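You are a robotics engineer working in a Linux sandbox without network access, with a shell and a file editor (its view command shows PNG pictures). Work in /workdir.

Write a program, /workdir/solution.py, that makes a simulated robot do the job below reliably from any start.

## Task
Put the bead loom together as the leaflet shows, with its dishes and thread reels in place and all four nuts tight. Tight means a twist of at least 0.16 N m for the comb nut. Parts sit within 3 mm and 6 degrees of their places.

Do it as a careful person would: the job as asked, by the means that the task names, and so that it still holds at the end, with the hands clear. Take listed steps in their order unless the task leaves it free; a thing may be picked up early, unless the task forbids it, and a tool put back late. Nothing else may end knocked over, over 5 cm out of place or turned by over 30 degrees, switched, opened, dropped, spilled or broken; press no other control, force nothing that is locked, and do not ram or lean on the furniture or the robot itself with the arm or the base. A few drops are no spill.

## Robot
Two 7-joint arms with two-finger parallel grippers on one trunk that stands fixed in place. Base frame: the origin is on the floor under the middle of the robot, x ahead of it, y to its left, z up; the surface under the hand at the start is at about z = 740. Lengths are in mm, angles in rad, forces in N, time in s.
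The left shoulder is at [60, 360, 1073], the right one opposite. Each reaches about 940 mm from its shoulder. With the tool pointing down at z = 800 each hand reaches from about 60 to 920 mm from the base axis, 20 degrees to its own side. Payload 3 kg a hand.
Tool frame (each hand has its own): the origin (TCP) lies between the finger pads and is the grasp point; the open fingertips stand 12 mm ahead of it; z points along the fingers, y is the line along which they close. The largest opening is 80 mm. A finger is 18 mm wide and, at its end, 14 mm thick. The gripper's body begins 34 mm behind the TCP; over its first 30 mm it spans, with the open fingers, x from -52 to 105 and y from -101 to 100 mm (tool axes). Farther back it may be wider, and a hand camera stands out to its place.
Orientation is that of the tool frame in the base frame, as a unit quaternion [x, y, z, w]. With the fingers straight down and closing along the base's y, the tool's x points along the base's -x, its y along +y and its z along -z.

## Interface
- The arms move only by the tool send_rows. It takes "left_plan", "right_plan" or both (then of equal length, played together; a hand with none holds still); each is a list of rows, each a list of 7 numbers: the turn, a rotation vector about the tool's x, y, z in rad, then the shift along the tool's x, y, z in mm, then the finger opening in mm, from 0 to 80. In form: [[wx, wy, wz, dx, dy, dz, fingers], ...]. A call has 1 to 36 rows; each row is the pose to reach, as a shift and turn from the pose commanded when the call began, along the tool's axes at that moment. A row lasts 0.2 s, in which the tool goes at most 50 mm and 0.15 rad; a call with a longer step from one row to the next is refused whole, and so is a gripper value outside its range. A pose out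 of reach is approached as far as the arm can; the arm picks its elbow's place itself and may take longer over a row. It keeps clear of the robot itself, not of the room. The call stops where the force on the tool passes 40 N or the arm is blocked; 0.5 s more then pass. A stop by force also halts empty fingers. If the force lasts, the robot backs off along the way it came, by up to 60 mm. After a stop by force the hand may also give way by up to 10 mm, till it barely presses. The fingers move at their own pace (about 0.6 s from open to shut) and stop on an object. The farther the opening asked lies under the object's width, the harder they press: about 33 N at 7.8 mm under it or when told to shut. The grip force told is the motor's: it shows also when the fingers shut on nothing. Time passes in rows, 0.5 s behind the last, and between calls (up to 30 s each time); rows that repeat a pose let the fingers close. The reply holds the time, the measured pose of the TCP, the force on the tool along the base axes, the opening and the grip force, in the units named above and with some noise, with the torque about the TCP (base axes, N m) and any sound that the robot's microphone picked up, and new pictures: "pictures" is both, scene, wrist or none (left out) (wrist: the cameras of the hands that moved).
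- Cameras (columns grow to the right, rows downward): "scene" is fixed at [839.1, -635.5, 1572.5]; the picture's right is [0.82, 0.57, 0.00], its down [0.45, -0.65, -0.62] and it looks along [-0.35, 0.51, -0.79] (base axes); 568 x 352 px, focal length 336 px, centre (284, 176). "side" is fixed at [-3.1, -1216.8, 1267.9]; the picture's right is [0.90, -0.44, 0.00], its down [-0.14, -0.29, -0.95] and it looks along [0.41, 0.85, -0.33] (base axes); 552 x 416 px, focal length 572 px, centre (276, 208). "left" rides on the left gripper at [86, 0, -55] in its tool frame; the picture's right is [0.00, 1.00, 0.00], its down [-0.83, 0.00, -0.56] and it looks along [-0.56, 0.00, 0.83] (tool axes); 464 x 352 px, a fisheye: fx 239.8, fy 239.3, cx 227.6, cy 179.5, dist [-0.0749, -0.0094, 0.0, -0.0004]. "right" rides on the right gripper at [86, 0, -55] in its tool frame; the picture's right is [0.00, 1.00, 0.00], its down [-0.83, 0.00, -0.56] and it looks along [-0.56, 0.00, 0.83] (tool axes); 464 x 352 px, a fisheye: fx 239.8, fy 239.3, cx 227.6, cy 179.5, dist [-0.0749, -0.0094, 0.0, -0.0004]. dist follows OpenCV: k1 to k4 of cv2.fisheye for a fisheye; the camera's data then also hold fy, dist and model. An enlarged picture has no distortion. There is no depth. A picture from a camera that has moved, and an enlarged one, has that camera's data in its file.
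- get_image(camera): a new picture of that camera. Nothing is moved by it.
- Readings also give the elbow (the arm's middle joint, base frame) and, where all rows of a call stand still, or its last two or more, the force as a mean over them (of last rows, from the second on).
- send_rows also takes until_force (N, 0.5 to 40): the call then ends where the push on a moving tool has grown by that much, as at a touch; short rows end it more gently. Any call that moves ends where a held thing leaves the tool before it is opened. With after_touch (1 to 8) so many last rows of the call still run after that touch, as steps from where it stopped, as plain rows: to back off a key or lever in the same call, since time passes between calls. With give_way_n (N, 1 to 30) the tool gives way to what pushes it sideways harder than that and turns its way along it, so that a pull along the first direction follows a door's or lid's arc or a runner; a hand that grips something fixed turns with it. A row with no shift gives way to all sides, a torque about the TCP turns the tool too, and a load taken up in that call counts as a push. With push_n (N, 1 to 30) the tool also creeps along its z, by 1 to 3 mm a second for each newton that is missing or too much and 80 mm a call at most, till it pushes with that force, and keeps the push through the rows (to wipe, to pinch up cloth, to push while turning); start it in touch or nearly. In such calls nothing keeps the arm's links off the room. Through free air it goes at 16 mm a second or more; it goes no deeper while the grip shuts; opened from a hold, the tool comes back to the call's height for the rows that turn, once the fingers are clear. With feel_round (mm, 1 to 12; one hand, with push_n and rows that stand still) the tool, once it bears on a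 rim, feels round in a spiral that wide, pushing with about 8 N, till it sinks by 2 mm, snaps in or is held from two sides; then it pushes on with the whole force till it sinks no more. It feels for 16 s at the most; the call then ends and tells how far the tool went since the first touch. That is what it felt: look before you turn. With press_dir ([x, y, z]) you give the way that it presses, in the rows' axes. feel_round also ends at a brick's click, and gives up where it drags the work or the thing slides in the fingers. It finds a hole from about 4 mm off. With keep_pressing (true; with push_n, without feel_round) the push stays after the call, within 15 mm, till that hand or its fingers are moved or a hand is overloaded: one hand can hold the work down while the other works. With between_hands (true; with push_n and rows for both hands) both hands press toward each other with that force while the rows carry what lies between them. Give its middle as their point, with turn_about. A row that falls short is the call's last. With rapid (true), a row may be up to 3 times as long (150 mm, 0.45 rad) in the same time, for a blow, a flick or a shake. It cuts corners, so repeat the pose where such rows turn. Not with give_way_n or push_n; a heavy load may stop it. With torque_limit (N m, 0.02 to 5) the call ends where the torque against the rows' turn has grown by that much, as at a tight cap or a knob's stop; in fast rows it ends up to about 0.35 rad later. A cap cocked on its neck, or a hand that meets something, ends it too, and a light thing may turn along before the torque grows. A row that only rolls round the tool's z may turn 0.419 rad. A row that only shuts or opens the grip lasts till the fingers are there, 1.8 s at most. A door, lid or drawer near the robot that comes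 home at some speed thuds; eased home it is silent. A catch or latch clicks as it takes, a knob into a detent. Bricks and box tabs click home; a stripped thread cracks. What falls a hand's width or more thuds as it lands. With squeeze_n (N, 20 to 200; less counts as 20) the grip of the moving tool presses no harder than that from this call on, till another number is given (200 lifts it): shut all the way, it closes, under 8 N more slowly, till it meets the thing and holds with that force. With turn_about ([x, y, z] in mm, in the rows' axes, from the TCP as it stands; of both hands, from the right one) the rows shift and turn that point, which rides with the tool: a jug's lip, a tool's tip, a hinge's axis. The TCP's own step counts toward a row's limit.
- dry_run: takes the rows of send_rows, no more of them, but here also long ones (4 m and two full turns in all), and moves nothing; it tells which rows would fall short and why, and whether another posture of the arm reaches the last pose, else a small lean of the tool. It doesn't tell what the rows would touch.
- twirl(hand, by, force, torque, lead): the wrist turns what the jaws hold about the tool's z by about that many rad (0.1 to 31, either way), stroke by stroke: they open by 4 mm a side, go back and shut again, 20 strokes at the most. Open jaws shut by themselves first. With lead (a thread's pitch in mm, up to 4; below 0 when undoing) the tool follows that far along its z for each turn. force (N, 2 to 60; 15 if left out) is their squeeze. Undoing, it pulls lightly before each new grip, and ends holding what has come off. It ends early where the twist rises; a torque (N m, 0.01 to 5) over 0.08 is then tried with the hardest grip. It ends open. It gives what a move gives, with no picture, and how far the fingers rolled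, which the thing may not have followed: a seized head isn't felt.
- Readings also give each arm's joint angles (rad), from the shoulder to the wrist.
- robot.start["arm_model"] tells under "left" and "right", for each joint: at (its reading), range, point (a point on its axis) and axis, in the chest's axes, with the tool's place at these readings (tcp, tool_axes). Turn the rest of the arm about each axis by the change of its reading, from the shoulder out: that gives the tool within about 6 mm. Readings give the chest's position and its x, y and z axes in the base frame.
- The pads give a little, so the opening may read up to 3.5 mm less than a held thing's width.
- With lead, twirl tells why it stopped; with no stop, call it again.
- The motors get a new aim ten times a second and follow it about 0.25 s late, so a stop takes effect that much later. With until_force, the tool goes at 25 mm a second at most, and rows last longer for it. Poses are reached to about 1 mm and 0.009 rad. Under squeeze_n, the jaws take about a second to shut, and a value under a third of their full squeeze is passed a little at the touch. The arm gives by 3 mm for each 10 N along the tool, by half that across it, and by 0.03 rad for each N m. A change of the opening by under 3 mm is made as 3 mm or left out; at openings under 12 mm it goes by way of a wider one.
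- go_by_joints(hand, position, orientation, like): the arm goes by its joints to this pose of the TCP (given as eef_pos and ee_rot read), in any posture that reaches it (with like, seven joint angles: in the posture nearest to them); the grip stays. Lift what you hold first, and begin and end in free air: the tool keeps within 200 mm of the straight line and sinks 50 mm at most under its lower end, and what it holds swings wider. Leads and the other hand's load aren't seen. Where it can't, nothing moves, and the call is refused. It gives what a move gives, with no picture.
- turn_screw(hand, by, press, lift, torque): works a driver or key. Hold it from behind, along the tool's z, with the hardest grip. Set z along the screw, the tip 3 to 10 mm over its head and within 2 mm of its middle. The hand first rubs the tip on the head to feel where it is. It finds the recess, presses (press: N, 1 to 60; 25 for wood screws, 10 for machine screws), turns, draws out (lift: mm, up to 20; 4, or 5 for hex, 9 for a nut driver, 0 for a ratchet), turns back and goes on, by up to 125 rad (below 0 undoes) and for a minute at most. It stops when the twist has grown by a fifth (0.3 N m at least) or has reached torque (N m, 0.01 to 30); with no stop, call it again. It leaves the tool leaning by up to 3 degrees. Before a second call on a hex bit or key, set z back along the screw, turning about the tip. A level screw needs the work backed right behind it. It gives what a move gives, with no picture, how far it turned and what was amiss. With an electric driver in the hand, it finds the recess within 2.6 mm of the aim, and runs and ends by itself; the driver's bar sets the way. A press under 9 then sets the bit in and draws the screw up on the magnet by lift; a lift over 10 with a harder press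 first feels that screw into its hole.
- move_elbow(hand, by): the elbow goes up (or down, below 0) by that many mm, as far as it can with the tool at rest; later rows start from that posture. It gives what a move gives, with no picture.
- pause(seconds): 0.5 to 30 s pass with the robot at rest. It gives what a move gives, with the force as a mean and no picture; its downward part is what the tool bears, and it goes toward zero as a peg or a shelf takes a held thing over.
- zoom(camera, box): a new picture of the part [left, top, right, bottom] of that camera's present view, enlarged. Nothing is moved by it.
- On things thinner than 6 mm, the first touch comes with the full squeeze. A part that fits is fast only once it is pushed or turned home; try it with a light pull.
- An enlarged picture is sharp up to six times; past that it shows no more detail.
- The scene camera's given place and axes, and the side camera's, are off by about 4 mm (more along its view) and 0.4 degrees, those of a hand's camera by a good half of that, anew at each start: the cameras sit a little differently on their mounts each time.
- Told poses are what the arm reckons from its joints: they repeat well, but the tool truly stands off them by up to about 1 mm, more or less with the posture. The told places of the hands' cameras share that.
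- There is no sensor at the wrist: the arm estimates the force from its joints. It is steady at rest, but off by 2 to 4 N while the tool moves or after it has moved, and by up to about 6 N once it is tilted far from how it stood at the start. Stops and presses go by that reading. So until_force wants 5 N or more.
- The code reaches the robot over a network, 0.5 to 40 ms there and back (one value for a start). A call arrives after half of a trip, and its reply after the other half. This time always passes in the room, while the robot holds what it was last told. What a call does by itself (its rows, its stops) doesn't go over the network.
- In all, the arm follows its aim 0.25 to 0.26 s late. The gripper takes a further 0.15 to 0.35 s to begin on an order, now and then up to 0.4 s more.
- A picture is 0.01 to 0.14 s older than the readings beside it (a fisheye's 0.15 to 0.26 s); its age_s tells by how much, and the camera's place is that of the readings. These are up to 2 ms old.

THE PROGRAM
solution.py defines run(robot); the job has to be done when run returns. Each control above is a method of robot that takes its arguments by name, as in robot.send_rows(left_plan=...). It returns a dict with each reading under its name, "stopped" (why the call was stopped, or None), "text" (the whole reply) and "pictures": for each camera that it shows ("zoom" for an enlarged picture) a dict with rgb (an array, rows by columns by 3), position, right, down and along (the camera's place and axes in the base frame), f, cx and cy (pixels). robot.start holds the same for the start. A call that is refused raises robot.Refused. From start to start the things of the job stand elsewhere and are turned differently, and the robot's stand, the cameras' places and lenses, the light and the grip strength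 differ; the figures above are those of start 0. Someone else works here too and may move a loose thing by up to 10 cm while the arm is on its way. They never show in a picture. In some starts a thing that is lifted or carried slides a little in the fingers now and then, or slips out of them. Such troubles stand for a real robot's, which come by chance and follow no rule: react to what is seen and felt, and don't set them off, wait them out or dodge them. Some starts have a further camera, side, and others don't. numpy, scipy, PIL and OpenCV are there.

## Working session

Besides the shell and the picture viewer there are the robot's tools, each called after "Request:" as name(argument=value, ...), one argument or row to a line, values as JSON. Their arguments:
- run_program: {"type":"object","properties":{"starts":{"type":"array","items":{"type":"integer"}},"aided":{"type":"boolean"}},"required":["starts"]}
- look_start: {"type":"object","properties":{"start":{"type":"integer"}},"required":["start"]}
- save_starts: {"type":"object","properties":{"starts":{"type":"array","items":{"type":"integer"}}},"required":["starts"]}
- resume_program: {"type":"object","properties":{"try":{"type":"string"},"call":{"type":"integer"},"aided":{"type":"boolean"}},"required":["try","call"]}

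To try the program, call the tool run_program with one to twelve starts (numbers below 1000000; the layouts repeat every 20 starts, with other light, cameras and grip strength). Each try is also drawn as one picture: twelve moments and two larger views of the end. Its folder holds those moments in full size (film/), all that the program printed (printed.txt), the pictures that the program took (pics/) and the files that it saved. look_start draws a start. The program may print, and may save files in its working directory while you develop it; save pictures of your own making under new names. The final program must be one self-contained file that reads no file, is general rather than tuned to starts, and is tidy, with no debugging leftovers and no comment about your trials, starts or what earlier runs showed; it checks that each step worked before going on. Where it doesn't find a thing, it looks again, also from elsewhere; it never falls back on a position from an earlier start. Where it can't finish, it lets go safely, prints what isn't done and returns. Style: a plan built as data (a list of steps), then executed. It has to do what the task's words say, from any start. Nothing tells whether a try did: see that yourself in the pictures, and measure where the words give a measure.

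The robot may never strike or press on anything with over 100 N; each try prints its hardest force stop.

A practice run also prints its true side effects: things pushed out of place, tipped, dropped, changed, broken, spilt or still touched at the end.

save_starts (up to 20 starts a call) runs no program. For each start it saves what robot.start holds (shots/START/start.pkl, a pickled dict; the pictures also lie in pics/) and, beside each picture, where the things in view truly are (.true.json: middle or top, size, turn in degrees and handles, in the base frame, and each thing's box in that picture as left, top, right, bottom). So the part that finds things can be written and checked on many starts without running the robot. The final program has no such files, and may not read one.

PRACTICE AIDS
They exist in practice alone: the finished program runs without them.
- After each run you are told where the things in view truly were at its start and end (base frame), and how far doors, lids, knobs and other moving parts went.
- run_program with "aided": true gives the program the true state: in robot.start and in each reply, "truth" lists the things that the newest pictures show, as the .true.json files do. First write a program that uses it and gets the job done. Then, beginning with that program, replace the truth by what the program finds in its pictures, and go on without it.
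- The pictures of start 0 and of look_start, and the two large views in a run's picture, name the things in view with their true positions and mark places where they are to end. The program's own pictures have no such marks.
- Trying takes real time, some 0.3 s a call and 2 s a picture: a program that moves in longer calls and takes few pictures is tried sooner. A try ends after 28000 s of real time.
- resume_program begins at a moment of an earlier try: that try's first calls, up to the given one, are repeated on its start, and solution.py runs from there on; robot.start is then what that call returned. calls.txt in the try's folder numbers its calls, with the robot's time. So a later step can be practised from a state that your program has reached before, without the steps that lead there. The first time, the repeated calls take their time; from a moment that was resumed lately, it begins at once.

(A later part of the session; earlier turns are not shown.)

View /workdir/v/a.png

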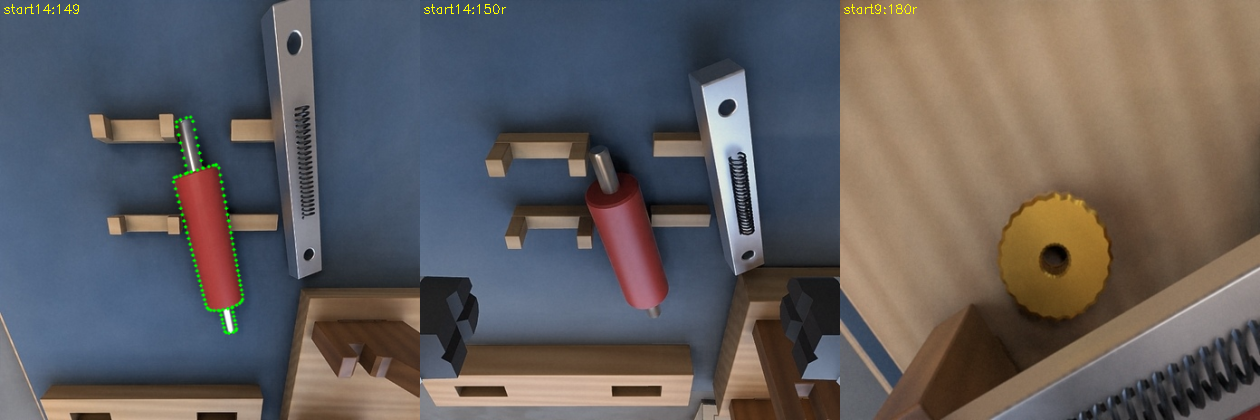

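```bash
cd /workdir/dev/src; wc -l *; cat 10_head* 20_shapes* 25_kinds*
```

```text
   72 10_head.py
  177 20_shapes.py
   81 25_kinds.py
  218 30_vision.py
  133 35_find.py
  209 40_arm.py
  185 50_room.py
  161 60_survey.py
  143 70_choose.py
  206 75_handle.py
  201 80_plan.py
 1786 total
"""Put the bead loom together as its leaflet shows.

The job is the list PLAN.  For each step the part is found with a hand camera,
taken, measured again in the fingers, set into its seat under a force limit and
then checked by sight.  Lengths are mm, angles rad; poses are 4 x 4 matrices.
"""
import itertools
from collections import Counter
from dataclasses import dataclass, replace
from functools import cached_property, partial
from typing import Callable

import cv2
import numpy as np
from scipy.spatial import ConvexHull
from scipy.spatial.transform import Rotation

# ------------------------------------------------------------------ geometry

X, Y, Z = np.eye(3)
DOWN = np.diag([-1.0, 1.0, -1.0])  # tool pointing down, its camera towards the robot
rad = np.radians
norm = np.linalg.norm


def turn(vector):
    return cv2.Rodrigues(np.asarray(vector, float))[0]


def turn_vector(matrix):
    return Rotation.from_matrix(matrix[:3, :3]).as_rotvec()


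def unit(vector):
    return vector / (norm(vector, axis=-1, keepdims=True) + 1e-12)


def swing(a, b):
    """The shortest turn that takes direction a to direction b."""
    axis = np.cross(a, b)
    if norm(axis) < 1e-9:
        return np.eye(3) if a @ b > 0 else turn(np.pi * unit(np.cross(a, [0.6, 0.8, 0.01])))
    return turn(unit(axis) * np.arctan2(norm(axis), a @ b))


def angle(a, b):
    return np.arccos(np.clip(a @ b, -1, 1))


def pose(place=(0, 0, 0), axes=np.eye(3)):
    result = np.eye(4)
    result[:3, :3], result[:3, 3] = axes, place
    return result


def invert(frame):
    return pose(-frame[:3, 3] @ frame[:3, :3], frame[:3, :3].T)


def apply(frame, points):
    return np.asarray(points, float) @ frame[:3, :3].T + frame[:3, 3]


def shifted(frame, by):
    return pose(frame[:3, 3] + by, frame[:3, :3])


def nudged(frame, change):
    """The frame shifted by change[:3] and turned by change[3:], in its parent's axes."""
    return pose(frame[:3, 3] + change[:3], turn(change[3:]) @ frame[:3, :3])


# -------------------------------------------------------------------- shapes

def box(xs, ys, zs):
    return np.array(list(itertools.product(xs, ys, zs)), float)


def ring(radius, z, at=(0, 0), corners=36):
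    a = np.linspace(0, 2 * np.pi, corners + 1)
    return np.c_[at[0] + radius * np.cos(a), at[1] + radius * np.sin(a), np.full(corners + 1, z)]


def drum(radius, zs, at=(0, 0)):
    return np.vstack([ring(radius, z, at, 12)[1:] for z in zs])


def frame_line(xs, ys, z):
    return np.array([(xs[i], ys[j], z) for i, j in ((0, 0), (1, 0), (1, 1), (0, 1), (0, 0))], float)


def prism_lines(outline, depth):
    """All edges of the closed polygon `outline` drawn out by the vector `depth`."""
    outline = np.array(outline, float)
    return [outline, outline + depth] + [np.array([p, p + depth]) for p in outline[1:]]


def along_line(line, spacing):
    """Evenly spaced points of a polyline, and its direction at each."""
    steps = np.diff(line, axis=0)
    ends = np.cumsum(norm(steps, axis=1))
    count = max(1, round(ends[-1] / spacing))
    at = (np.arange(count) + 0.5) * ends[-1] / count
    i = np.searchsorted(ends, at)
    return line[i + 1] - unit(steps[i]) * (ends[i] - at)[:, None], unit(steps[i])


class Shape:
    """A rigid thing: convex solids for its bulk, lines and barrels for the edges a camera sees.

    A barrel is an upright cylinder (radius, (z0, z1), (x, y)), whose outline depends on the eye.
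    """

    def __init__(self, solids, lines=(), barrels=(), spacing=2.5, mesh=6):
        self.solids, self.mesh = [np.asarray(s, float) for s in solids], mesh
        self.corners = np.vstack(self.solids)
        self.middle = (self.corners.min(0) + self.corners.max(0)) / 2
        self.radius = norm(self.corners, axis=1).max()
        faces = [np.unique(ConvexHull(s).equations.round(6), axis=0) for s in self.solids]
        self.faces = np.array([np.resize(f, (max(map(len, faces)), 4)) for f in faces])
        samples = [along_line(np.asarray(line, float), spacing) for line in lines]
        self.points = np.vstack([s[0] for s in samples] + [np.empty((0, 3))])
        self.tangents = np.vstack([s[1] for s in samples] + [np.empty((0, 3))])
        self.rungs = np.array([(*at, z, radius) for radius, (z0, z1), at in barrels
                               for z in np.arange(z0 + spacing / 2, z1, spacing)]).reshape(-1, 4)

    def contains(self, points, margin):
        """Which points (in the shape's frame) lie inside it or within `margin` of it."""
        return ((self.faces[:, :, :3] @ points.T + self.faces[:, :, 3:]).max(1) < margin).any(0)

    def hides(self, points, eye, margin=-0.25):
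        """Which points (in the shape's frame) have the shape between them and the eye."""
        near = points @ self.faces[:, :, :3].reshape(-1, 3).T + self.faces[:, :, 3].ravel() - margin
        near = near.reshape(len(points), *self.faces.shape[:2])
        drop = near - (self.faces[:, :, :3] @ eye + self.faces[:, :, 3] - margin)
        cut = near / np.where(np.abs(drop) < 1e-9, 1e-9, drop)
        enter = np.where(drop > -1e-9, cut, 0).max(2)
        leave = np.where(drop > -1e-9, 1, cut).min(2)
        return (np.maximum(enter, 0) < np.minimum(leave, 1)).any(1)

    def outline(self, eye):
        """Points and directions of the edges that face the eye, all in the shape's frame."""
        away = (eye - self.rungs[:, :3]) * [1, 1, 0]
        k = np.minimum(self.rungs[:, 3:] / (norm(away, axis=1, keepdims=True) + 1e-9), 1)
        front, side = unit(away) * k, np.cross(Z, unit(away)) * np.sqrt(1 - k * k)
        limbs = [self.rungs[:, :3] + self.rungs[:, 3:] * (front + s * side) for s in (1, -1)]
        points = np.vstack([self.points, *limbs])
        tangents = np.vstack([self.tangents, np.tile(Z, (2 * len(self.rungs), 1))])
        seen = ~self.hides(points, eye) & (np.abs((unit(eye - points) * tangents).sum(1)) < 0.96)
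        return points[seen], tangents[seen]

    @cached_property
    def skin(self):
        """Points spread over the surface, about `mesh` apart."""
        cloud = []
        for solid in self.solids:
            for a, b, c in solid[ConvexHull(solid).simplices]:
                n = int(max(norm(a - b), norm(b - c), norm(c - a)) / self.mesh * 1.5) + 1
                i, j = (k.ravel() / n for k in np.mgrid[:n + 1, :n + 1])
                cloud.append((a + np.outer(i, b - a) + np.outer(j, c - a))[i + j < 1.001])
        cloud = np.vstack(cloud)
        keep = np.unique((cloud / self.mesh).round(), axis=0, return_index=True)[1]
        return np.vstack([self.corners, cloud[keep]])


def turned(drums, rings, spacing=2.5):
    """A part turned on a lathe, from its drums (radius, (z0, z1)) and its rings (radius, z)."""
    return Shape([drum(*d) for d in drums], [ring(*r) for r in rings],
                 [(*d, (0, 0)) for d in drums], spacing)


SIDES = (-1, 1)

# The turned parts and the comb have their origin at their middle.
DISH = turned([(22, (-11, 11))], [(22, 11.05), (19, 11.05), (22, -10)], 3.5)
REEL = turned([(13.8, (-16.2, -13.1)), (13.1, (-13.1, 13.1)), (13.8, (13.1, 16.2))],
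              [(r, z * up) for r, z in ((13.8, 16.2), (13.8, 13.1), (4.15, 16.2)) for up in SIDES])
NUT = turned([(11.9, (-3, 7)), (7.5, (-7, -3))], [(11.4, 7), (11.5, -3), (7.5, -7), (3.1, 7), (3.1, -7)], 2)
ROLLER = turned([(12, (-35, 35)), (4, (-55, -35)), (4, (35, 55))],
                [(11.7, 35), (11.7, -35), (3.7, 55), (3.7, -55)], 3)
COMB_BAR = Shape([box((-54, 54), (-8, 8), (-6, 6))])
COMB = Shape([COMB_BAR.corners, box((-22, 22), (-3, 3), (6, 11.5))],
             prism_lines(frame_line((-54, 54), (-8, 8), -6), 12 * Z)
             + [ring(3.25, 6 * up, (42 * s, 0)) for s in SIDES for up in SIDES], spacing=3)

# The cheek's origin is the middle of its tenon's root; y runs from the slot towards the stud.
STUD_Y, STUD_TOP, SLOT_Y, SLOT_FLOOR, CHEEK_TOP, TENON = 13, 88, -17, 32, 66, 16
CHEEK_PROFILE = [(-30, 0), (-30, 48), (-23, 48), (-21.4, 46), (-21.4, 32), (-12.6, 32), (-12.6, 46), (-11, 48),
                 (-6, 48), (1, 66), (25, 66), (25, 0), (15, 0), (15, -16), (-15, -16), (-15, 0), (-30, 0)]
CHEEK = Shape([box((-6, 6), (-30, 25), (0, 32)), box((-6, 6), (-30, -21.4), (30, 48)),
               box((-6, 6), (-12.6, 25), (30, 48)), box((-6, 6), (-15, 15), (-TENON, 2)),
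               np.vstack([box((-6, 6), (-6, 25), (47, 48)), box((-6, 6), (1, 25), (CHEEK_TOP,))]),
               drum(2.5, (CHEEK_TOP, STUD_TOP), (0, STUD_Y))],
              prism_lines([(-6, y, z) for y, z in CHEEK_PROFILE], 12 * X) + [ring(1.7, STUD_TOP, (0, STUD_Y))],
              [(2.5, (CHEEK_TOP, STUD_TOP - 1), (0, STUD_Y))], 3)

# The tray, a mat with racks, and the loom's board, which lies loose on it, both have their frame on the
# table under the middle of the board, with x away from the robot and y to its left.
TABLE_Z, TABLE_FRONT = 740, -245
MAT, RACK_TOP, BOARD_TOP, RECESS_FLOOR, PIN_TOP = 12, 32, 36, 29, 76
TRAY_X, TRAY_Y = (-200, 80), (-370, 370)
MORTISE_X, MORTISE_Y, RECESS_X, PIN_X, PIN_Y = 42, 125, -22, 38, 34
RACK_X, RACK_YS, CRADLE_X, ROLLER_Y, COMB_Y = 35, (215, 315), -120, 255, 195
RECESSES = [(RECESS_X, PIN_Y * s, BOARD_TOP) for s in SIDES]
MORTISES = [(MORTISE_X * t, MORTISE_Y * s, BOARD_TOP) for s in SIDES for t in SIDES]
RACK_SLOTS = [(RACK_X, y * s, RACK_TOP) for s in SIDES for y in RACK_YS]
TRAY = Shape([box(TRAY_X, TRAY_Y, (0, MAT))]
             + [solid * [1, s, 1] for s in SIDES for solid in
                [box((15, 55), (181, 349), (MAT, RACK_TOP))]
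                + [box((x - 4, x + 4), ys, (MAT, top)) for x in (-140, -100)
                   for ys, top in (((182, 208), 19), ((236, 274), 20), ((236, 242.5), 32), ((267.5, 274), 32))]])
BOARD = Shape([box((-62, 62), (-160, 160), (MAT, BOARD_TOP))]
              + [drum(2.5, (BOARD_TOP, PIN_TOP), (PIN_X, PIN_Y * s)) for s in SIDES],
              [frame_line((-62, 62), (-160, 160), z) for z in (MAT, BOARD_TOP)] + [ring(22.8, 0) + at for at in RECESSES]
              + [frame_line((-6.4, 6.4), (-15.4, 15.4), 0) + at for at in MORTISES],
              [(2.5, (BOARD_TOP + 2, PIN_TOP - 2), (PIN_X, PIN_Y * s)) for s in SIDES], spacing=4)

# The leaflet, an A3 sheet on a stand; its frame lies under the middle of its lower edge.
SHEET, BORDER = (apply(pose(2 * Z, turn(-Y * rad(60))), frame_line(xs, (-y, y), 0))
                 for xs, y in (((0, 297), 210), ((7.5, 270), 200.7)))
LEAFLET = Shape([np.vstack([SHEET, box((0, 195), (-210, 210), (0,))])], [SHEET, BORDER], spacing=10)

# Room that the arms keep out of: the wall on the left, the table's clutter on the right and,
# until the leaflet is measured, all that lies behind the tray.
SURROUNDINGS = Shape([box((-400, 700), (600, 750), (0, 1500)), box((-250, 700), (-850, -570), (0, 220)),
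                      box((160, 700), (-850, -485), (0, 270))])
BACKDROP = Shape([np.vstack([box((90, 700), (-600, 600), (0,)), box((235, 700), (-600, 600), (262,))])])

# The hand in its tool frame.  FINGER is the one on the +y side, with its pad at y = 0.
PAD_HALF, PAD_FROM, PAD_TO = 8.75, -5.5, 12
FINGER = Shape([box((-PAD_HALF, PAD_HALF), (0, 14.5), (PAD_FROM, PAD_TO)),
                np.vstack([box((-9.5, 9.5), (8, 15), (PAD_FROM,)), box((-10.5, 10.5), (12, 26.5), (-24, -34))])],
               [[(x * PAD_HALF, y0, z0), (x * PAD_HALF, y1, z1)] for x in SIDES for y0, z0, y1, z1 in
                ((2.5, PAD_FROM, 7, PAD_FROM), (3, 9.75, 13, 9.75), (9.45, -4, 9.45, 8), (14.33, -4, 14.33, 8))],
               spacing=1.2, mesh=5)
PALM = Shape([np.vstack([box((-19, 19), (-96, 96), (-34,)), box((-21, 21), (-103, 103), (-42,)),
                         box((-32, 32), (-103, 103), (-103,))]),
              box((-53, -30), (-22, 22), (-82, -39)), drum(48, (-190, -100)), box((-35, 35), (-104, 104), (-142, -103))], mesh=11)
LENS = Shape([box((78, 112), (-15, 15), (-82, -43)),
              np.vstack([box((30,), (-6, 6), (-97, -84)), box((86,), (-6, 6), (-77, -64))])], mesh=12)
HAND_SKIN = np.vstack([PALM.skin, LENS.skin])
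WRIST, LINK_SKIN = 207, np.vstack([-75 * Z, drum(66, (-45,)), drum(120, (100,))])
CAMERA = pose((86, 0, -55), turn(-0.5974 * Y) @ turn(Z * np.pi / 2))


def finger_frames(opening):
    return [pose(Y * s * opening / 2, np.diag([s, s, 1.0])) for s in SIDES]


# ------------------------------------------------------------- kinds of part

def grid(*ranges):
    return np.stack(np.meshgrid(*ranges, indexing="ij"), -1).reshape(-1, len(ranges)).astype(float)


def span(reach, step):
    return np.arange(-round(reach / step), round(reach / step) + 1) * step


def leanings(up_to, step=rad(15)):
    """Turns that tip the z axis over, towards every side, by up to this angle."""
    return [turn(Z * a) @ turn(Y * tilt) for tilt in np.arange(0, up_to + 0.01, step)
            for a in np.linspace(0, 2 * np.pi, max(1, round(2 * np.pi * np.sin(tilt) / step)), endpoint=False)]


SPINS = np.array([pose(axes=turn(Z * a)) for a in rad(np.arange(0, 360, 15))])
OVER = pose(axes=turn(X * np.pi))
EITHER_END = np.vstack([SPINS, SPINS @ OVER])
EVERY_FACE = [turn(Z * a) @ swing(up, Z) for up in (X, -X, Y, -Y, Z, -Z) for a in rad(np.arange(0, 360, 6))]


class Grips:
    """The ways to hold a part across one of its widths: tool poses in the part's frame, and their costs.

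    The fingers close along the axis `across` through one of `points`, which then lies one of `depths`
    ahead of the TCP.  The first point and the first depth are the best.
    """

    def __init__(self, shape, width, points, depths, across=Y, either_way=False, cost=0.0):
        self.width, frames, costs = width, [], []
        for (i, point), (j, depth) in itertools.product(enumerate(points), enumerate(depths)):
            for yaw, pitch, aside in grid((0, np.pi)[:1 + either_way], span(np.pi, rad(7.5))[1:], (0, -4, 4)):
                axes = swing(Y, across) @ turn(Z * yaw) @ turn(Y * pitch) @ DOWN
                tool = pose(point - axes @ [aside, 0, depth], axes)
                if not any(body.contains(apply(invert(tool), shape.skin), 3).any() for body in (PALM, LENS)):
                    frames.append(tool)
                    costs.append(cost + 0.1 * (i + j) + 0.06 * abs(aside))
        self.frames, self.costs = np.array(frames), np.array(costs)


@dataclass(eq=False)
class Kind:
    name: str
    shape: Shape
    twins: np.ndarray  # turns that leave the part looking the same
    attitudes: list  # the ways it may be found lying
    rests: list  # its axes that point up when it lies still; the seat's come first
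    grips: list
    entry: float  # how far it slides into its seat
    tint: str = None

    @property
    def round(self):
        return len(self.twins) >= len(SPINS)


@dataclass(eq=False)
class Part:
    kind: Kind
    frame: np.ndarray
    seated: bool = False


BEAD_DISH = Kind("bead dish", DISH, SPINS, leanings(np.pi), [Z, X, -X, -Z], [Grips(DISH, 44, [6 * Z], (7, 4))], 8)
YELLOW_REEL, GREEN_REEL = (Kind(tint + " reel", REEL, EITHER_END, leanings(np.pi / 2), [Z, -Z, X, -X],
                                [Grips(REEL, 26, [4 * Z, 0 * Z], (2, 7))], 40, tint) for tint in ("yellow", "green"))
LOOM_CHEEK = Kind("loom cheek", CHEEK, SPINS[:1], EVERY_FACE, [Z, X, -X, Y, -Y],
                  [Grips(CHEEK, 12, [(0, 11, 56), (0, 0, 24)], (4, 8), X, either_way=True),
                   Grips(CHEEK, 55, [(0, -2.5, 24), (0, -2.5, 38)], (8, 11), either_way=True, cost=0.5),
                   Grips(CHEEK, 30, [(0, 0, -12)], (8, 11), either_way=True, cost=1),
                   Grips(CHEEK, 48, [(0, -27, 24)], (8, 11), Z, either_way=True, cost=1),
                   Grips(CHEEK, 66, [(0, 27, 33)], (8, 11), Z, either_way=True, cost=1)], TENON)
WARP_ROLLER = Kind("warp roller", ROLLER, EITHER_END, leanings(np.pi / 2, rad(6)), [X, -X, Z, -Z],
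                   [Grips(ROLLER, 24, [0 * Z, 22 * Z], (3, 7))], 16)
WARP_COMB = Kind("warp comb", COMB, SPINS[::12], EVERY_FACE, [Z, X, -X, Y, -Y, -Z],
                 [Grips(COMB, 16, [0 * X, 20 * X, 40 * X], (7, 10)),
                  Grips(COMB, 17.5, [2.75 * Z], (7, 10), Z, either_way=True, cost=0.3),
                  Grips(COMB, 12, [38 * X], (7, 10), Z, either_way=True, cost=0.6)], 22)
COMB_NUT = Kind("comb nut", NUT, SPINS, leanings(np.pi), [Z, X, -X, -Z], [Grips(NUT, 23.5, [2 * Z], (6.5, 9))], 5)
```

```bash
cd /workdir/dev/src; cat 70_choose* 
```

```text
# ---------------------------------------------------------- choosing a grasp

HOVER = 50  # how far above a grasp the hand stops for a last look
PLAYS = (12, 8, 5)  # how much wider than a part the fingers open, by the room there is


def effort(room, relief, tools, width):
    """What each tool pose costs for leaning and for lack of room; infinite where the open hand does not fit."""
    lean, roll = np.arccos(np.clip(-tools[..., 2, 2], -1, 1)), np.abs(tools[..., 2, 1])
    cost = np.where((lean < 1.07) & (roll < 0.25), lean ** 2 + 4 * roll, np.inf)
    for margin, play, penalty in ((2, PLAYS[-1], np.inf), (4, PLAYS[1], 0.6), (8, PLAYS[0], 0.3), (14, PLAYS[0], 0.15)):
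        left = np.isfinite(cost)
        spare = relief.spare(tools[left], width + play, margin)
        cost[left] += np.where(spare < 0, penalty, np.clip(0.1 - 0.05 * spare, 0, 1))
    for failed, penalty in room.failed:
        cost[alike(tools, failed)] += penalty
    return cost


def opening_at(relief, tool, width):
    """How far the fingers can open round a part of this width."""
    return width + next((play for play in PLAYS if relief.spare(tool[None], width + play, 4)[0] > 0), PLAYS[-1])


def alike(tools, tool):
    """Which of the tool poses are much the same as this one."""
    turned_alike = (tools[..., :3, :3] * tool[:3, :3]).sum((-1, -2)) > 1 + 2 * np.cos(0.2)
    return turned_alike & (norm(tools[..., :3, 3] - tool[:3, 3], axis=-1) < 25)


def options(room, relief, frames, grips, width):
    """Tool poses for each grip (rows) on a part at each of `frames` (columns), and what they cost."""
    tools = frames[None] @ grips[:, None]
    return tools, effort(room, relief, tools, width)


def seat_options(room, kind, seat, relief, grips, width):
    return options(room, relief, room.board @ seat @ kind.twins, grips, width)


def rest_options(room, kind, rest, relief, grips, width):
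    """The options for setting a part down on the mat so that it comes to lie with its axis `rest` upwards."""
    def standing(tip):
        axes = swing(rest, Z) @ turn(closing * tip)
        low, high = (corners @ axes.T).min(0), (corners @ axes.T).max(0)
        return pose(-np.r_[(low + high)[:2] / 2, low[2]], axes)

    closing, corners = grips[0, :3, 1], kind.shape.corners
    spots = free_spots(room, relief) if abs(closing @ rest) < 0.2 else []
    places = np.reshape([pose(spot) @ spin for spot, _ in spots for spin in SPINS[::2]], (-1, 4, 4))
    prices = np.repeat([price for _, price in spots], len(SPINS[::2])) + outlook(room, kind, rest, relief, places @ standing(0))
    heights = corners @ rest - (corners @ rest).min()
    foot = np.ptp(corners[heights < 1] @ np.cross(closing, rest)) / 2
    steady, tips = min(rad(25), 0.6 * np.arctan2(foot, heights.max() / 2)), np.linspace(-1, 1, 7)
    tools, cost = options(room, relief, np.vstack([places @ standing(steady * tip) for tip in tips]), grips, width)
    return tools, cost + np.add.outer(1.5 * tips ** 2, prices).ravel()


def outlook(room, kind, rest, relief, frames):
    """For a part left at each of `frames`, the least cost of taking it again to turn it onto a better rest."""
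    better = np.array(kind.rests[:max(1, [axis is rest for axis in kind.rests].index(True))])
    cost = np.full(len(frames), 3.0)
    for grips in kind.grips:
        useful = grips.frames[(grips.frames[:, :3, 2] @ better.T < -0.6).any(1)]
        cost = np.minimum(cost, options(room, relief, frames, useful, grips.width)[1].min(0, initial=np.inf))
    return np.where(relief.gap(frames, kind.shape.skin, 12) > -2, cost, np.inf)


def free_spots(room, relief, count=3):
    """Level, empty places on the mat, the most central and roomy first, each with its cost."""
    spots = apply(room.tray, grid(np.arange(-170, 0, 10), span(330, 10), [MAT]))
    cost = norm(spots - apply(room.tray, (-135, 0, MAT)), axis=1) / 400
    cost += sum(0.2 * (relief.under(spots, reach) > spots[:, 2] + 3) for reach in (40, 50, 64))
    cost[relief.under(spots, 30) - relief.under(spots, -30) > 3] = np.inf
    chosen = []
    while len(chosen) < count and np.isfinite(cost.min()):
        chosen.append((spots[cost.argmin()], cost.min()))
        cost[norm(spots - chosen[-1][0], axis=1) < 60] = np.inf
    return chosen


def cheapest(arm, relief, price, ends, width):
    """The grip that costs least over all `ends` (each from options) and that the arm can get to at each.

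    Returns the cost, the grip's number and the column chosen at each end; or None.
    """
    costs = [cost + arm.strain(tools) for tools, cost in ends]
    for _ in range(40):
        total = price + sum(cost.min(1, initial=np.inf) for cost in costs)
        if np.isinf(total.min(initial=np.inf)):
            break
        row = total.argmin()
        columns = [cost[row].argmin() for cost in costs]
        start, joints = arm.aim, arm.joints
        for (tools, _), cost, column in zip(ends, costs, columns):
            way = route(arm, relief, start, joints, tools[row, column], width + PLAYS[0], None)
            if not way:
                cost[alike(tools, tools[row, column])] = np.inf
                break
            start, joints = tools[row, column], way[1]
        else:
            return total[row], row, columns
    return None


@dataclass
class Grasp:
    """A way to take a part: by which arm, which twin of the part's pose, and the tool's pose in that frame."""

    cost: float
    arm: Arm
    part: Part
    twin: np.ndarray
    grip: np.ndarray
    width: float


def choose_grasp(room, parts, goal_options):
    """The best grasp of any of the parts that also serves at a goal; goal_options gives the options there."""
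    found = []
    for part in parts:
        kind, relief = part.kind, room.relief(without=part)
        for grips in kind.grips:
            tools, cost = options(room, relief, part.frame @ kind.twins, grips.frames, grips.width)
            rows = np.isfinite(cost).any(1)
            if not rows.any():
                continue
            ends = [(tools[rows], cost[rows]), goal_options(relief, grips.frames[rows], grips.width)]
            for arm in room.arms:
                choice = cheapest(arm, relief, grips.costs[rows], ends, grips.width)
                if choice:
                    total, row, (column, end) = choice
                    total += norm(ends[1][0][row, end, :3, 3] - part.frame[:3, 3]) / 500
                    found.append(Grasp(total, arm, part, kind.twins[column], grips.frames[rows][row], grips.width))
    return min(found, key=lambda grasp: grasp.cost, default=None)


def choose_goal(arm, relief, goal_options, grip, width):
    """The best tool pose among the goal's options for a part that is held by this grip, and its cost; or None."""
    tools, cost = goal_options(relief, grip[None], width)
    choice = cheapest(arm, relief, np.zeros(1), [(tools, cost)], width)
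    return choice and (tools[0, choice[2][0]], choice[0])
```

```bash
cd /workdir/dev/src; cat 75_handle* 80_plan*
```

```text
# ------------------------------------------------------------------ handling

PITCH = 0.8  # of the studs' thread
TIGHT, FIRM = 0.18, 0.26  # N m: the twist that a nut has to show, and the most that it is given after that


class Lost(Setback):
    """A part is not where it was thought to be."""

    def __init__(self, part):
        super().__init__(f"the {part.kind.name} has to be looked for")
        self.part = part


def lose(room, part):
    room.parts.remove(part)
    return Lost(part)


def refit(room, part, views):
    """Measure the part anew in views of the place where it should be."""
    shape, others = part.kind.shape, room.things(part, part.frame[:3, 3])
    level = max(part.kind.rests @ part.frame[2, :3]) > np.cos(0.01)
    tilt = 0.002 if level else 0.03
    fit = refine(shape, part.frame, views, others, (2, 2, 1.5, tilt, tilt, 0.03))
    latest = refine(shape, fit.frame, views[-1:], others, (0.3, 0.3, 0.3, 0.002, 0.002, 0.002), (0.6,))
    if min(fit.share, latest.share + 0.1) < CLEAR_FIT:
        raise lose(room, part)
    part.frame = fit.frame


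def take(room, grasp):
    """Look at the part once more, grip it and lift it."""
    arm, part = grasp.arm, grasp.part
    goal = part.frame @ grasp.twin @ grasp.grip
    opening = opening_at(room.relief(without=part), goal, grasp.width)
    points = apply(part.frame, part.kind.shape.corners * (1 + 7 / part.kind.shape.radius))
    views = [go_and_look(room, arm, points, arm.heading(goal)[1], 0.12, 130 + part.kind.shape.radius, opening)]
    if not travel(room, arm, shifted(goal, Z * HOVER), room.relief(), opening):
        room.failed.append((goal, np.inf))
        raise Setback(f"the {arm.name} hand does not get over the {part.kind.name}")
    refit(room, part, views + [arm.look(points)])
    goal = part.frame @ grasp.twin @ grasp.grip
    arm.move(shifted(goal, Z * (HOVER - 5)))
    if not arm.feel(goal, 9, 5):
        arm.trim(goal)
        arm.set_grip(0)
    if abs(arm.opening - grasp.width + 1) > 3:
        room.failed.append((goal, 0.7))
        arm.set_grip(opening)
        raise lose(room, part)
    held = invert(arm.tool) @ part.frame @ grasp.twin
    held = pose(axes=swing(held[:3, :3] @ grasp.grip[:3, 1], Y)) @ held
    held[1, 3] -= apply(held, grasp.grip[:3, 3])[1]
    room.parts.remove(part)
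    arm.load = Load(part.kind, held, grasp.width, part.frame @ grasp.twin)
    arm.move(shifted(arm.aim, Z * 24), 6)


def fit_between_pads(shape, frame, view):
    """The pose of a held part that was at `frame`: as it was, slid downwards, or slid and turned in any way."""
    closing = view.tool[:3, 1]
    down, ray = (unit(way - closing * (way @ closing)) for way in (-Z, frame[:3, 3] - view.eye))
    axes = np.c_[np.cross(closing, down), closing, down]

    def fitted(frames, sideways, downwards, spin):
        return best(refine(shape, start, [view], (), (sideways, 0.3, downwards, 0.004, spin, 0.004), (1.5, 1, 0.6), axes)
                    for start in frames)

    tries = [nudged(frame, np.r_[ray * depth, closing * spin]) for depth, spin in grid(np.arange(-9, 22, 3), span(0.7, 0.07))]
    fits = [(fitted([frame], 0.4, 0.4, 0.006), 0),
            (fitted([shifted(frame, down * depth) for depth in np.arange(1, 24, 1.5)], 0.4, 1, 0.01), 0.3),
            (fitted(search(shape, [view], (), tries, np.outer(span(18, 0.5), np.cross(closing, ray)), 12), 2, 2, 0.07), 0.9)]
    return max(fits, key=lambda entry: entry[0].evidence - entry[1])[0]


def measure_load(arm):
    """See how the part lies in the fingers.  Returns whether that is clear."""
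    load, shape = arm.load, arm.load.kind.shape
    points = apply(arm.tool @ load.frame, shape.corners * (1 + 8 / shape.radius))
    view = arm.look(np.vstack([points, points - 12 * Z]))
    if not arm.holds():
        raise Setback(f"the {load.kind.name} is no longer in the fingers")
    view.blockers = arm.hand()
    fit = fit_between_pads(shape, arm.tool @ load.frame, view)
    load.frame = invert(arm.tool) @ fit.frame
    return fit.share > 0.55


def fit_board(room, view, place):
    """The board's pose, from it and what is built on it round about a place: nearly as it was, or pushed aside."""
    frame = on_table(room.board)
    others = [(shape, at) for shape, at in room.loose() if norm(at[:3, 3] - place) < 180]
    riders = [(part.kind.shape, invert(room.board) @ part.frame) for part in room.parts
              if part.seated and norm(part.frame[:3, 3] - place) < 130]
    kept = refine(BOARD, frame, [view], others, (2, 2, 0.5, 0.001, 0.001, 0.002), (2.5, 1.5, 1, 0.6), riders=riders)
    pushed = best(refine(BOARD, shifted(frame, by), [view], others, (4, 4, 0.5, 0.001, 0.001, 0.012), riders=riders)
                  for by in grid(span(4, 4), span(4, 4), [0]))
    return pushed if pushed.evidence > kept.evidence + 0.6 else kept


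def measure_board(room, arm, seat):
    place = apply(room.board, seat[:3, 3])
    view = arm.look(np.vstack([around(place, 45), around(np.r_[place[:2], TABLE_Z + BOARD_TOP], 75)]))
    fit = fit_board(room, view, place)
    if fit.share < 0.5:
        room.move_board(sight_board(room, arm))
        raise Setback("the board had to be found anew")
    room.move_board(fit.frame)


def slide_in(arm, goal, entry):
    """Lower the load until the tool is at `goal`; after a jam, feel for the way in.  Returns whether it got there."""
    def home():
        return arm.holds() and arm.tool[2, 3] - goal[2, 3] < min(3, entry / 2)

    mouth = shifted(goal, Z * (entry + 4))
    arm.move(mouth, 10)
    arm.trim(mouth)
    for force in (6, 10):
        arm.feel(shifted(arm.aim, Z * (goal[2, 3] - 3 - arm.aim[2, 3])), force)
        if home() or not arm.holds():
            return home()
    if arm.load.jams:
        arm.send([arm.aim] * 3, push_n=8, feel_round=2, press_dir=[*map(float, -arm.aim[2, :3])])
        arm.aim = arm.tool
    return home()


def let_go(room, arm):
    """Open the fingers and draw the hand up.  Returns the part as it was left."""
    part = Part(arm.load.kind, arm.tool @ arm.load.frame)
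    arm.set_grip(opening_at(room.relief(), arm.tool, arm.load.width))
    arm.load = None
    room.parts.append(part)
    arm.move(shifted(arm.aim, Z * HOVER), 10)
    return part


def bring(room, arm, goal_options, height):
    """Carry the load to `height` over its best goal, until it is seen to lie in the fingers as planned.

    Returns the tool's pose at the goal, or None if the load can't be put there as it is held.
    """
    for _ in range(3):
        relief, planned = room.relief(), arm.load.frame
        choice = choose_goal(arm, relief, goal_options, invert(planned), arm.load.width)
        if not choice:
            return None
        if not travel(room, arm, shifted(choice[0], Z * height), relief):
            room.failed.append((choice[0], np.inf))
            continue
        if not measure_load(arm):
            return None
        goal = choice[0] @ planned @ invert(arm.load.frame)
        if norm(goal[:3, 3] - choice[0][:3, 3]) < 2.5 and alike(goal, choice[0]):
            return goal
    return None


def set_down(room, arm):
    """Put the load down on the mat, as near to upright as its hold allows, or else back where it came from."""
    load = arm.load
    for rest in load.kind.rests:
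        choice = choose_goal(arm, room.relief(), partial(rest_options, room, load.kind, rest), invert(load.frame), load.width)
        if choice and travel(room, arm, shifted(choice[0], Z * 25), room.relief()):
            goal = choice[0]
            break
    else:
        goal = load.origin @ invert(load.frame)
        if not travel(room, arm, shifted(goal, Z * 25), room.relief()):
            raise Setback(f"there is no place for the {load.kind.name}")
    room.failed.append((goal, 0.4))
    arm.feel(shifted(goal, -6 * Z), 6, 2)
    if not arm.holds():
        raise Setback(f"the {load.kind.name} is no longer in the fingers")
    return let_go(room, arm)


def at_seat(room, part, seat):
    """Whether the part lies in this seat, well within the limits of 3 mm and 6 degrees."""
    seats = room.board @ seat @ part.kind.twins
    turns = np.array([turn_vector(invert(frame) @ part.frame) for frame in seats])
    tilts = norm(turns[:, :2] if part.kind.round else turns, axis=1)[norm(turns, axis=1) < 0.5]
    return norm(seats[0, :3, 3] - part.frame[:3, 3]) < 2.7 and tilts.min(initial=1) < rad(4.5)


def confirm(room, arm, part, seat):
    """Check by sight that the part has stayed in its seat."""
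    shape, others = part.kind.shape, room.things(part, part.frame[:3, 3])
    view = arm.look(apply(part.frame, shape.corners * (1 + 8 / shape.radius)))
    fit = refine(shape, room.board @ seat, [view], others, (1.5, 1.5, 1.5, 0.02, 0.02, 0.03))
    part.frame = right_way_round(part.kind, fit.frame, [view], others)
    if fit.share < CLEAR_FIT or not at_seat(room, part, seat):
        raise lose(room, part)


def twirl(arm, place, by, torque):
    """Centre the hand on `place` and turn the nut there down its stud.  Returns whether the twist rose to `torque`."""
    goal = pose(place, turn(Z * arm.heading(arm.tool)[1]) @ DOWN)
    arm.move(goal)
    arm.trim(goal)
    reply = arm.read(arm.robot.twirl(hand=arm.name, by=by, force=20, torque=torque, lead=PITCH))
    arm.aim, arm.grip = arm.tool, arm.opening
    return "rose to the torque" in (reply["stopped"] or "")

# ----------------------------------------------------------------- the steps
# A step's action makes one attempt and returns whether the step is done.

def find_loom(room, step):
    """Find the tray with the board on it, measure both hand cameras against that and note what the racks hold."""
    def lay_out(frame):
        room.tray = room.board = frame
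        room.parts = [Part(kind, frame @ place) for kind, place in RACKED]

    if room.tray is None:
        lay_out(place_tray(room))
    lay_out(sight_board(room, room.arms_for(room.tray[:3, 3])[0]))
    for arm in sorted(room.arms, key=lambda arm: arm.parked):
        lay_out(calibrate(room, arm))
    return True


def find_parts(room, step):
    look_for(room, missing(room))
    return not missing(room)


def missing(room):
    """The kinds of part that the plan needs and that are neither known on the table nor in a hand."""
    known = [thing.kind for thing in room.parts + [arm.load for arm in room.arms if arm.load]]
    return list((Counter(step.kind for step in PLAN if step.action is fit_part) - Counter(known)).elements())


def pick_up(room, parts, seat=None):
    """Take one of the parts so that it can be seated or, failing that, set down in a better position."""
    kind = parts[0].kind
    goals = [] if seat is None else [partial(seat_options, room, kind, seat)]
    for goal_options in goals + [partial(rest_options, room, kind, rest) for rest in kind.rests]:
        grasp = choose_grasp(room, parts, goal_options)
        if grasp:
            take(room, grasp)
            return grasp.arm
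    room.failed.clear()
    raise lose(room, parts[0])


def free_nuts(room, step):
    """Move any nut that the built-up loom would box in out onto the open mat."""
    def tightness(nut, things):
        relief, grips = Relief(room.bounds() + things), nut.kind.grips[0]
        return (options(room, relief, nut.frame @ SPINS, grips.frames, grips.width)[1].min(1) + grips.costs).min()

    for arm in room.arms:
        if arm.load:
            raise lose(room, set_down(room, arm))
    nuts = [part for part in room.parts if part.kind is step.kind]
    built = [(later.kind.shape, room.board @ later.seat) for later in PLAN if later.action is fit_part]
    for nut in nuts:
        others = [(NUT, other.frame) for other in nuts if other is not nut]
        if tightness(nut, room.fixtures() + built + others) > max(1.3, tightness(nut, room.things(without=nut)) + 0.3):
            raise lose(room, set_down(room, pick_up(room, [nut])))
    return True


def fit_part(room, step):
    """Get a part of the step's kind into the step's seat."""
    kind, arm = step.kind, next((arm for arm in room.arms if arm.load), None)
    if arm is None:
        loose = [part for part in room.parts if part.kind is kind and not part.seated]
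        for part in loose:
            if at_seat(room, part, step.seat):
                part.frame, part.seated = room.board @ step.seat, True
                return True
        if not loose:
            look_for(room, missing(room))
            return False
        arm = pick_up(room, loose, step.seat)
    board = room.board
    goal = bring(room, arm, partial(seat_options, room, kind, step.seat), kind.entry + 22) if arm.load.jams < 3 else None
    if goal is None:
        raise lose(room, set_down(room, arm))
    measure_board(room, arm, step.seat)
    if not slide_in(arm, room.board @ invert(board) @ goal, kind.entry):
        arm.load.jams += 1
        raise Setback(f"the {kind.name} did not go in")
    part = let_go(room, arm)
    confirm(room, arm, part, step.seat)
    part.frame, part.seated = room.board @ step.seat, True
    return True


def tighten(room, step):
    """Turn the nut that stands on the step's stud down until it is tight."""
    nut = next((part for part in room.parts if part.kind is step.kind
                and norm(part.frame[:3, 3] - apply(room.board, step.seat[:3, 3])) < NUT_RISE + 3), None)
    if nut is None:
        fit_part(room, replace(step, seat=shifted(step.seat, Z * NUT_RISE)))
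        return False
    relief, grip, width = room.relief(without=nut), pose(15 * Z, DOWN), step.kind.grips[0].width
    choices = [(arm, choose_goal(arm, relief, partial(seat_options, room, step.kind, step.seat), grip, width))
               for arm in sorted(room.arms, key=lambda arm: arm.parked)]
    arm = next((arm for arm, choice in choices if choice
                and travel(room, arm, shifted(choice[0], Z * 35), room.relief(), width + PLAYS[0])), None)
    if arm is None:
        raise Setback("no hand gets to the nut")
    measure_board(room, arm, step.seat)
    place = apply(room.board @ step.seat, grip[:3, 3])
    if arm.feel(pose(place, arm.aim[:3, :3]), 9, 5):
        raise Setback("the fingers met something on their way to the nut")
    if not any(twirl(arm, place, 25, TIGHT) for _ in range(5)):
        raise Setback("the nut does not get tight")
    twirl(arm, place - Z, 1, FIRM)
    arm.move(shifted(arm.aim, Z * HOVER), 10)
    confirm(room, arm, nut, step.seat)
    nut.frame, nut.seated = room.board @ step.seat, True
    return True


def clear_hands(room, step=None):
    for arm in room.arms:
        if arm.load:
            set_down(room, arm)
        if not arm.parked:
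            park(room, arm)
    return True


# ------------------------------------------------------------------ the plan

@dataclass
class Step:
    title: str
    action: Callable
    kind: Kind = None
    seat: np.ndarray = None  # the part's pose in the board's frame
    attempts: int = 12


def cheek_at(x, y, z):
    """A cheek's pose with its slot towards the nearer end of the board."""
    return pose((x, y, z), np.diag([-np.sign(y), -np.sign(y), 1.0]))


ENDS = (("left", 1), ("right", -1))
CORNERS = [(f"{row} {end}", x, s) for end, s in ENDS for row, x in (("far", MORTISE_X), ("near", -MORTISE_X))]
CROSSWISE = turn(Y * np.pi / 2)
STUDS_Y, COMB_Z = MORTISE_Y - STUD_Y, BOARD_TOP + CHEEK_TOP + 6
NUT_Z, NUT_RISE = COMB_Z + 13, 5  # a nut when it is tight, and how much higher its thread takes

RACKED = [*[(LOOM_CHEEK, cheek_at(*slot)) for slot in RACK_SLOTS],
          *[(WARP_ROLLER, pose((CRADLE_X, ROLLER_Y * s, 32), CROSSWISE)) for s in SIDES],
          *[(WARP_COMB, pose((CRADLE_X, COMB_Y * s, 25))) for s in SIDES]]

PLAN = [
    Step("find the board", find_loom, attempts=3),
    Step("find the loose parts", find_parts, attempts=2),
    *[Step(f"{end} dish", fit_part, BEAD_DISH, pose((RECESS_X, PIN_Y * s, RECESS_FLOOR + 11))) for end, s in ENDS],
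    Step("yellow reel on the left pin", fit_part, YELLOW_REEL, pose((PIN_X, PIN_Y, BOARD_TOP + 16.2))),
    Step("green reel on the right pin", fit_part, GREEN_REEL, pose((PIN_X, -PIN_Y, BOARD_TOP + 16.2))),
    Step("nuts out of the loom's way", free_nuts, COMB_NUT),
    *[Step(f"{corner} cheek", fit_part, LOOM_CHEEK, cheek_at(x, MORTISE_Y * s, BOARD_TOP)) for corner, x, s in CORNERS],
    *[Step(f"{end} roller", fit_part, WARP_ROLLER, pose((0, (MORTISE_Y - SLOT_Y) * s, BOARD_TOP + SLOT_FLOOR + 4), CROSSWISE))
      for end, s in ENDS],
    *[Step(f"{end} comb", fit_part, WARP_COMB, pose((0, STUDS_Y * s, COMB_Z))) for end, s in ENDS],
    *[step for corner, x, s in CORNERS for step in (
        Step(f"{corner} nut on its stud", fit_part, COMB_NUT, pose((x, STUDS_Y * s, NUT_Z + NUT_RISE))),
        Step(f"{corner} nut tight", tighten, COMB_NUT, pose((x, STUDS_Y * s, NUT_Z)), attempts=6))],
    Step("hands clear", clear_hands, attempts=3),
]


def recover(room, setback):
    """After a setback: notice a part that has left the fingers, and find a lost part again."""
    for arm in room.arms:
        if arm.load:
            arm.wait(1.5)
            if not arm.holds():
                setback, arm.load = Lost(Part(arm.load.kind, arm.tool @ arm.load.frame)), None
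    if isinstance(setback, Lost):
        look_for(room, [setback.part.kind], setback.part)


def carry_out(room, step):
    setback = None
    for _ in range(step.attempts):
        try:
            if setback:
                setback, pending = None, setback
                recover(room, pending)
            if step.action(room, step):
                return True
        except (Setback, room.robot.Refused) as trouble:
            print(f"{step.title}: {trouble}")
            setback = trouble
    return False


def run(robot):
    room = Room(robot)
    for number, step in enumerate(PLAN):
        if not carry_out(room, step):
            if room.tray is not None:
                carry_out(room, PLAN[-1])
            print("Not done: " + "; ".join(rest.title for rest in PLAN[number:]))
            return
    print("The loom is put together.")
```

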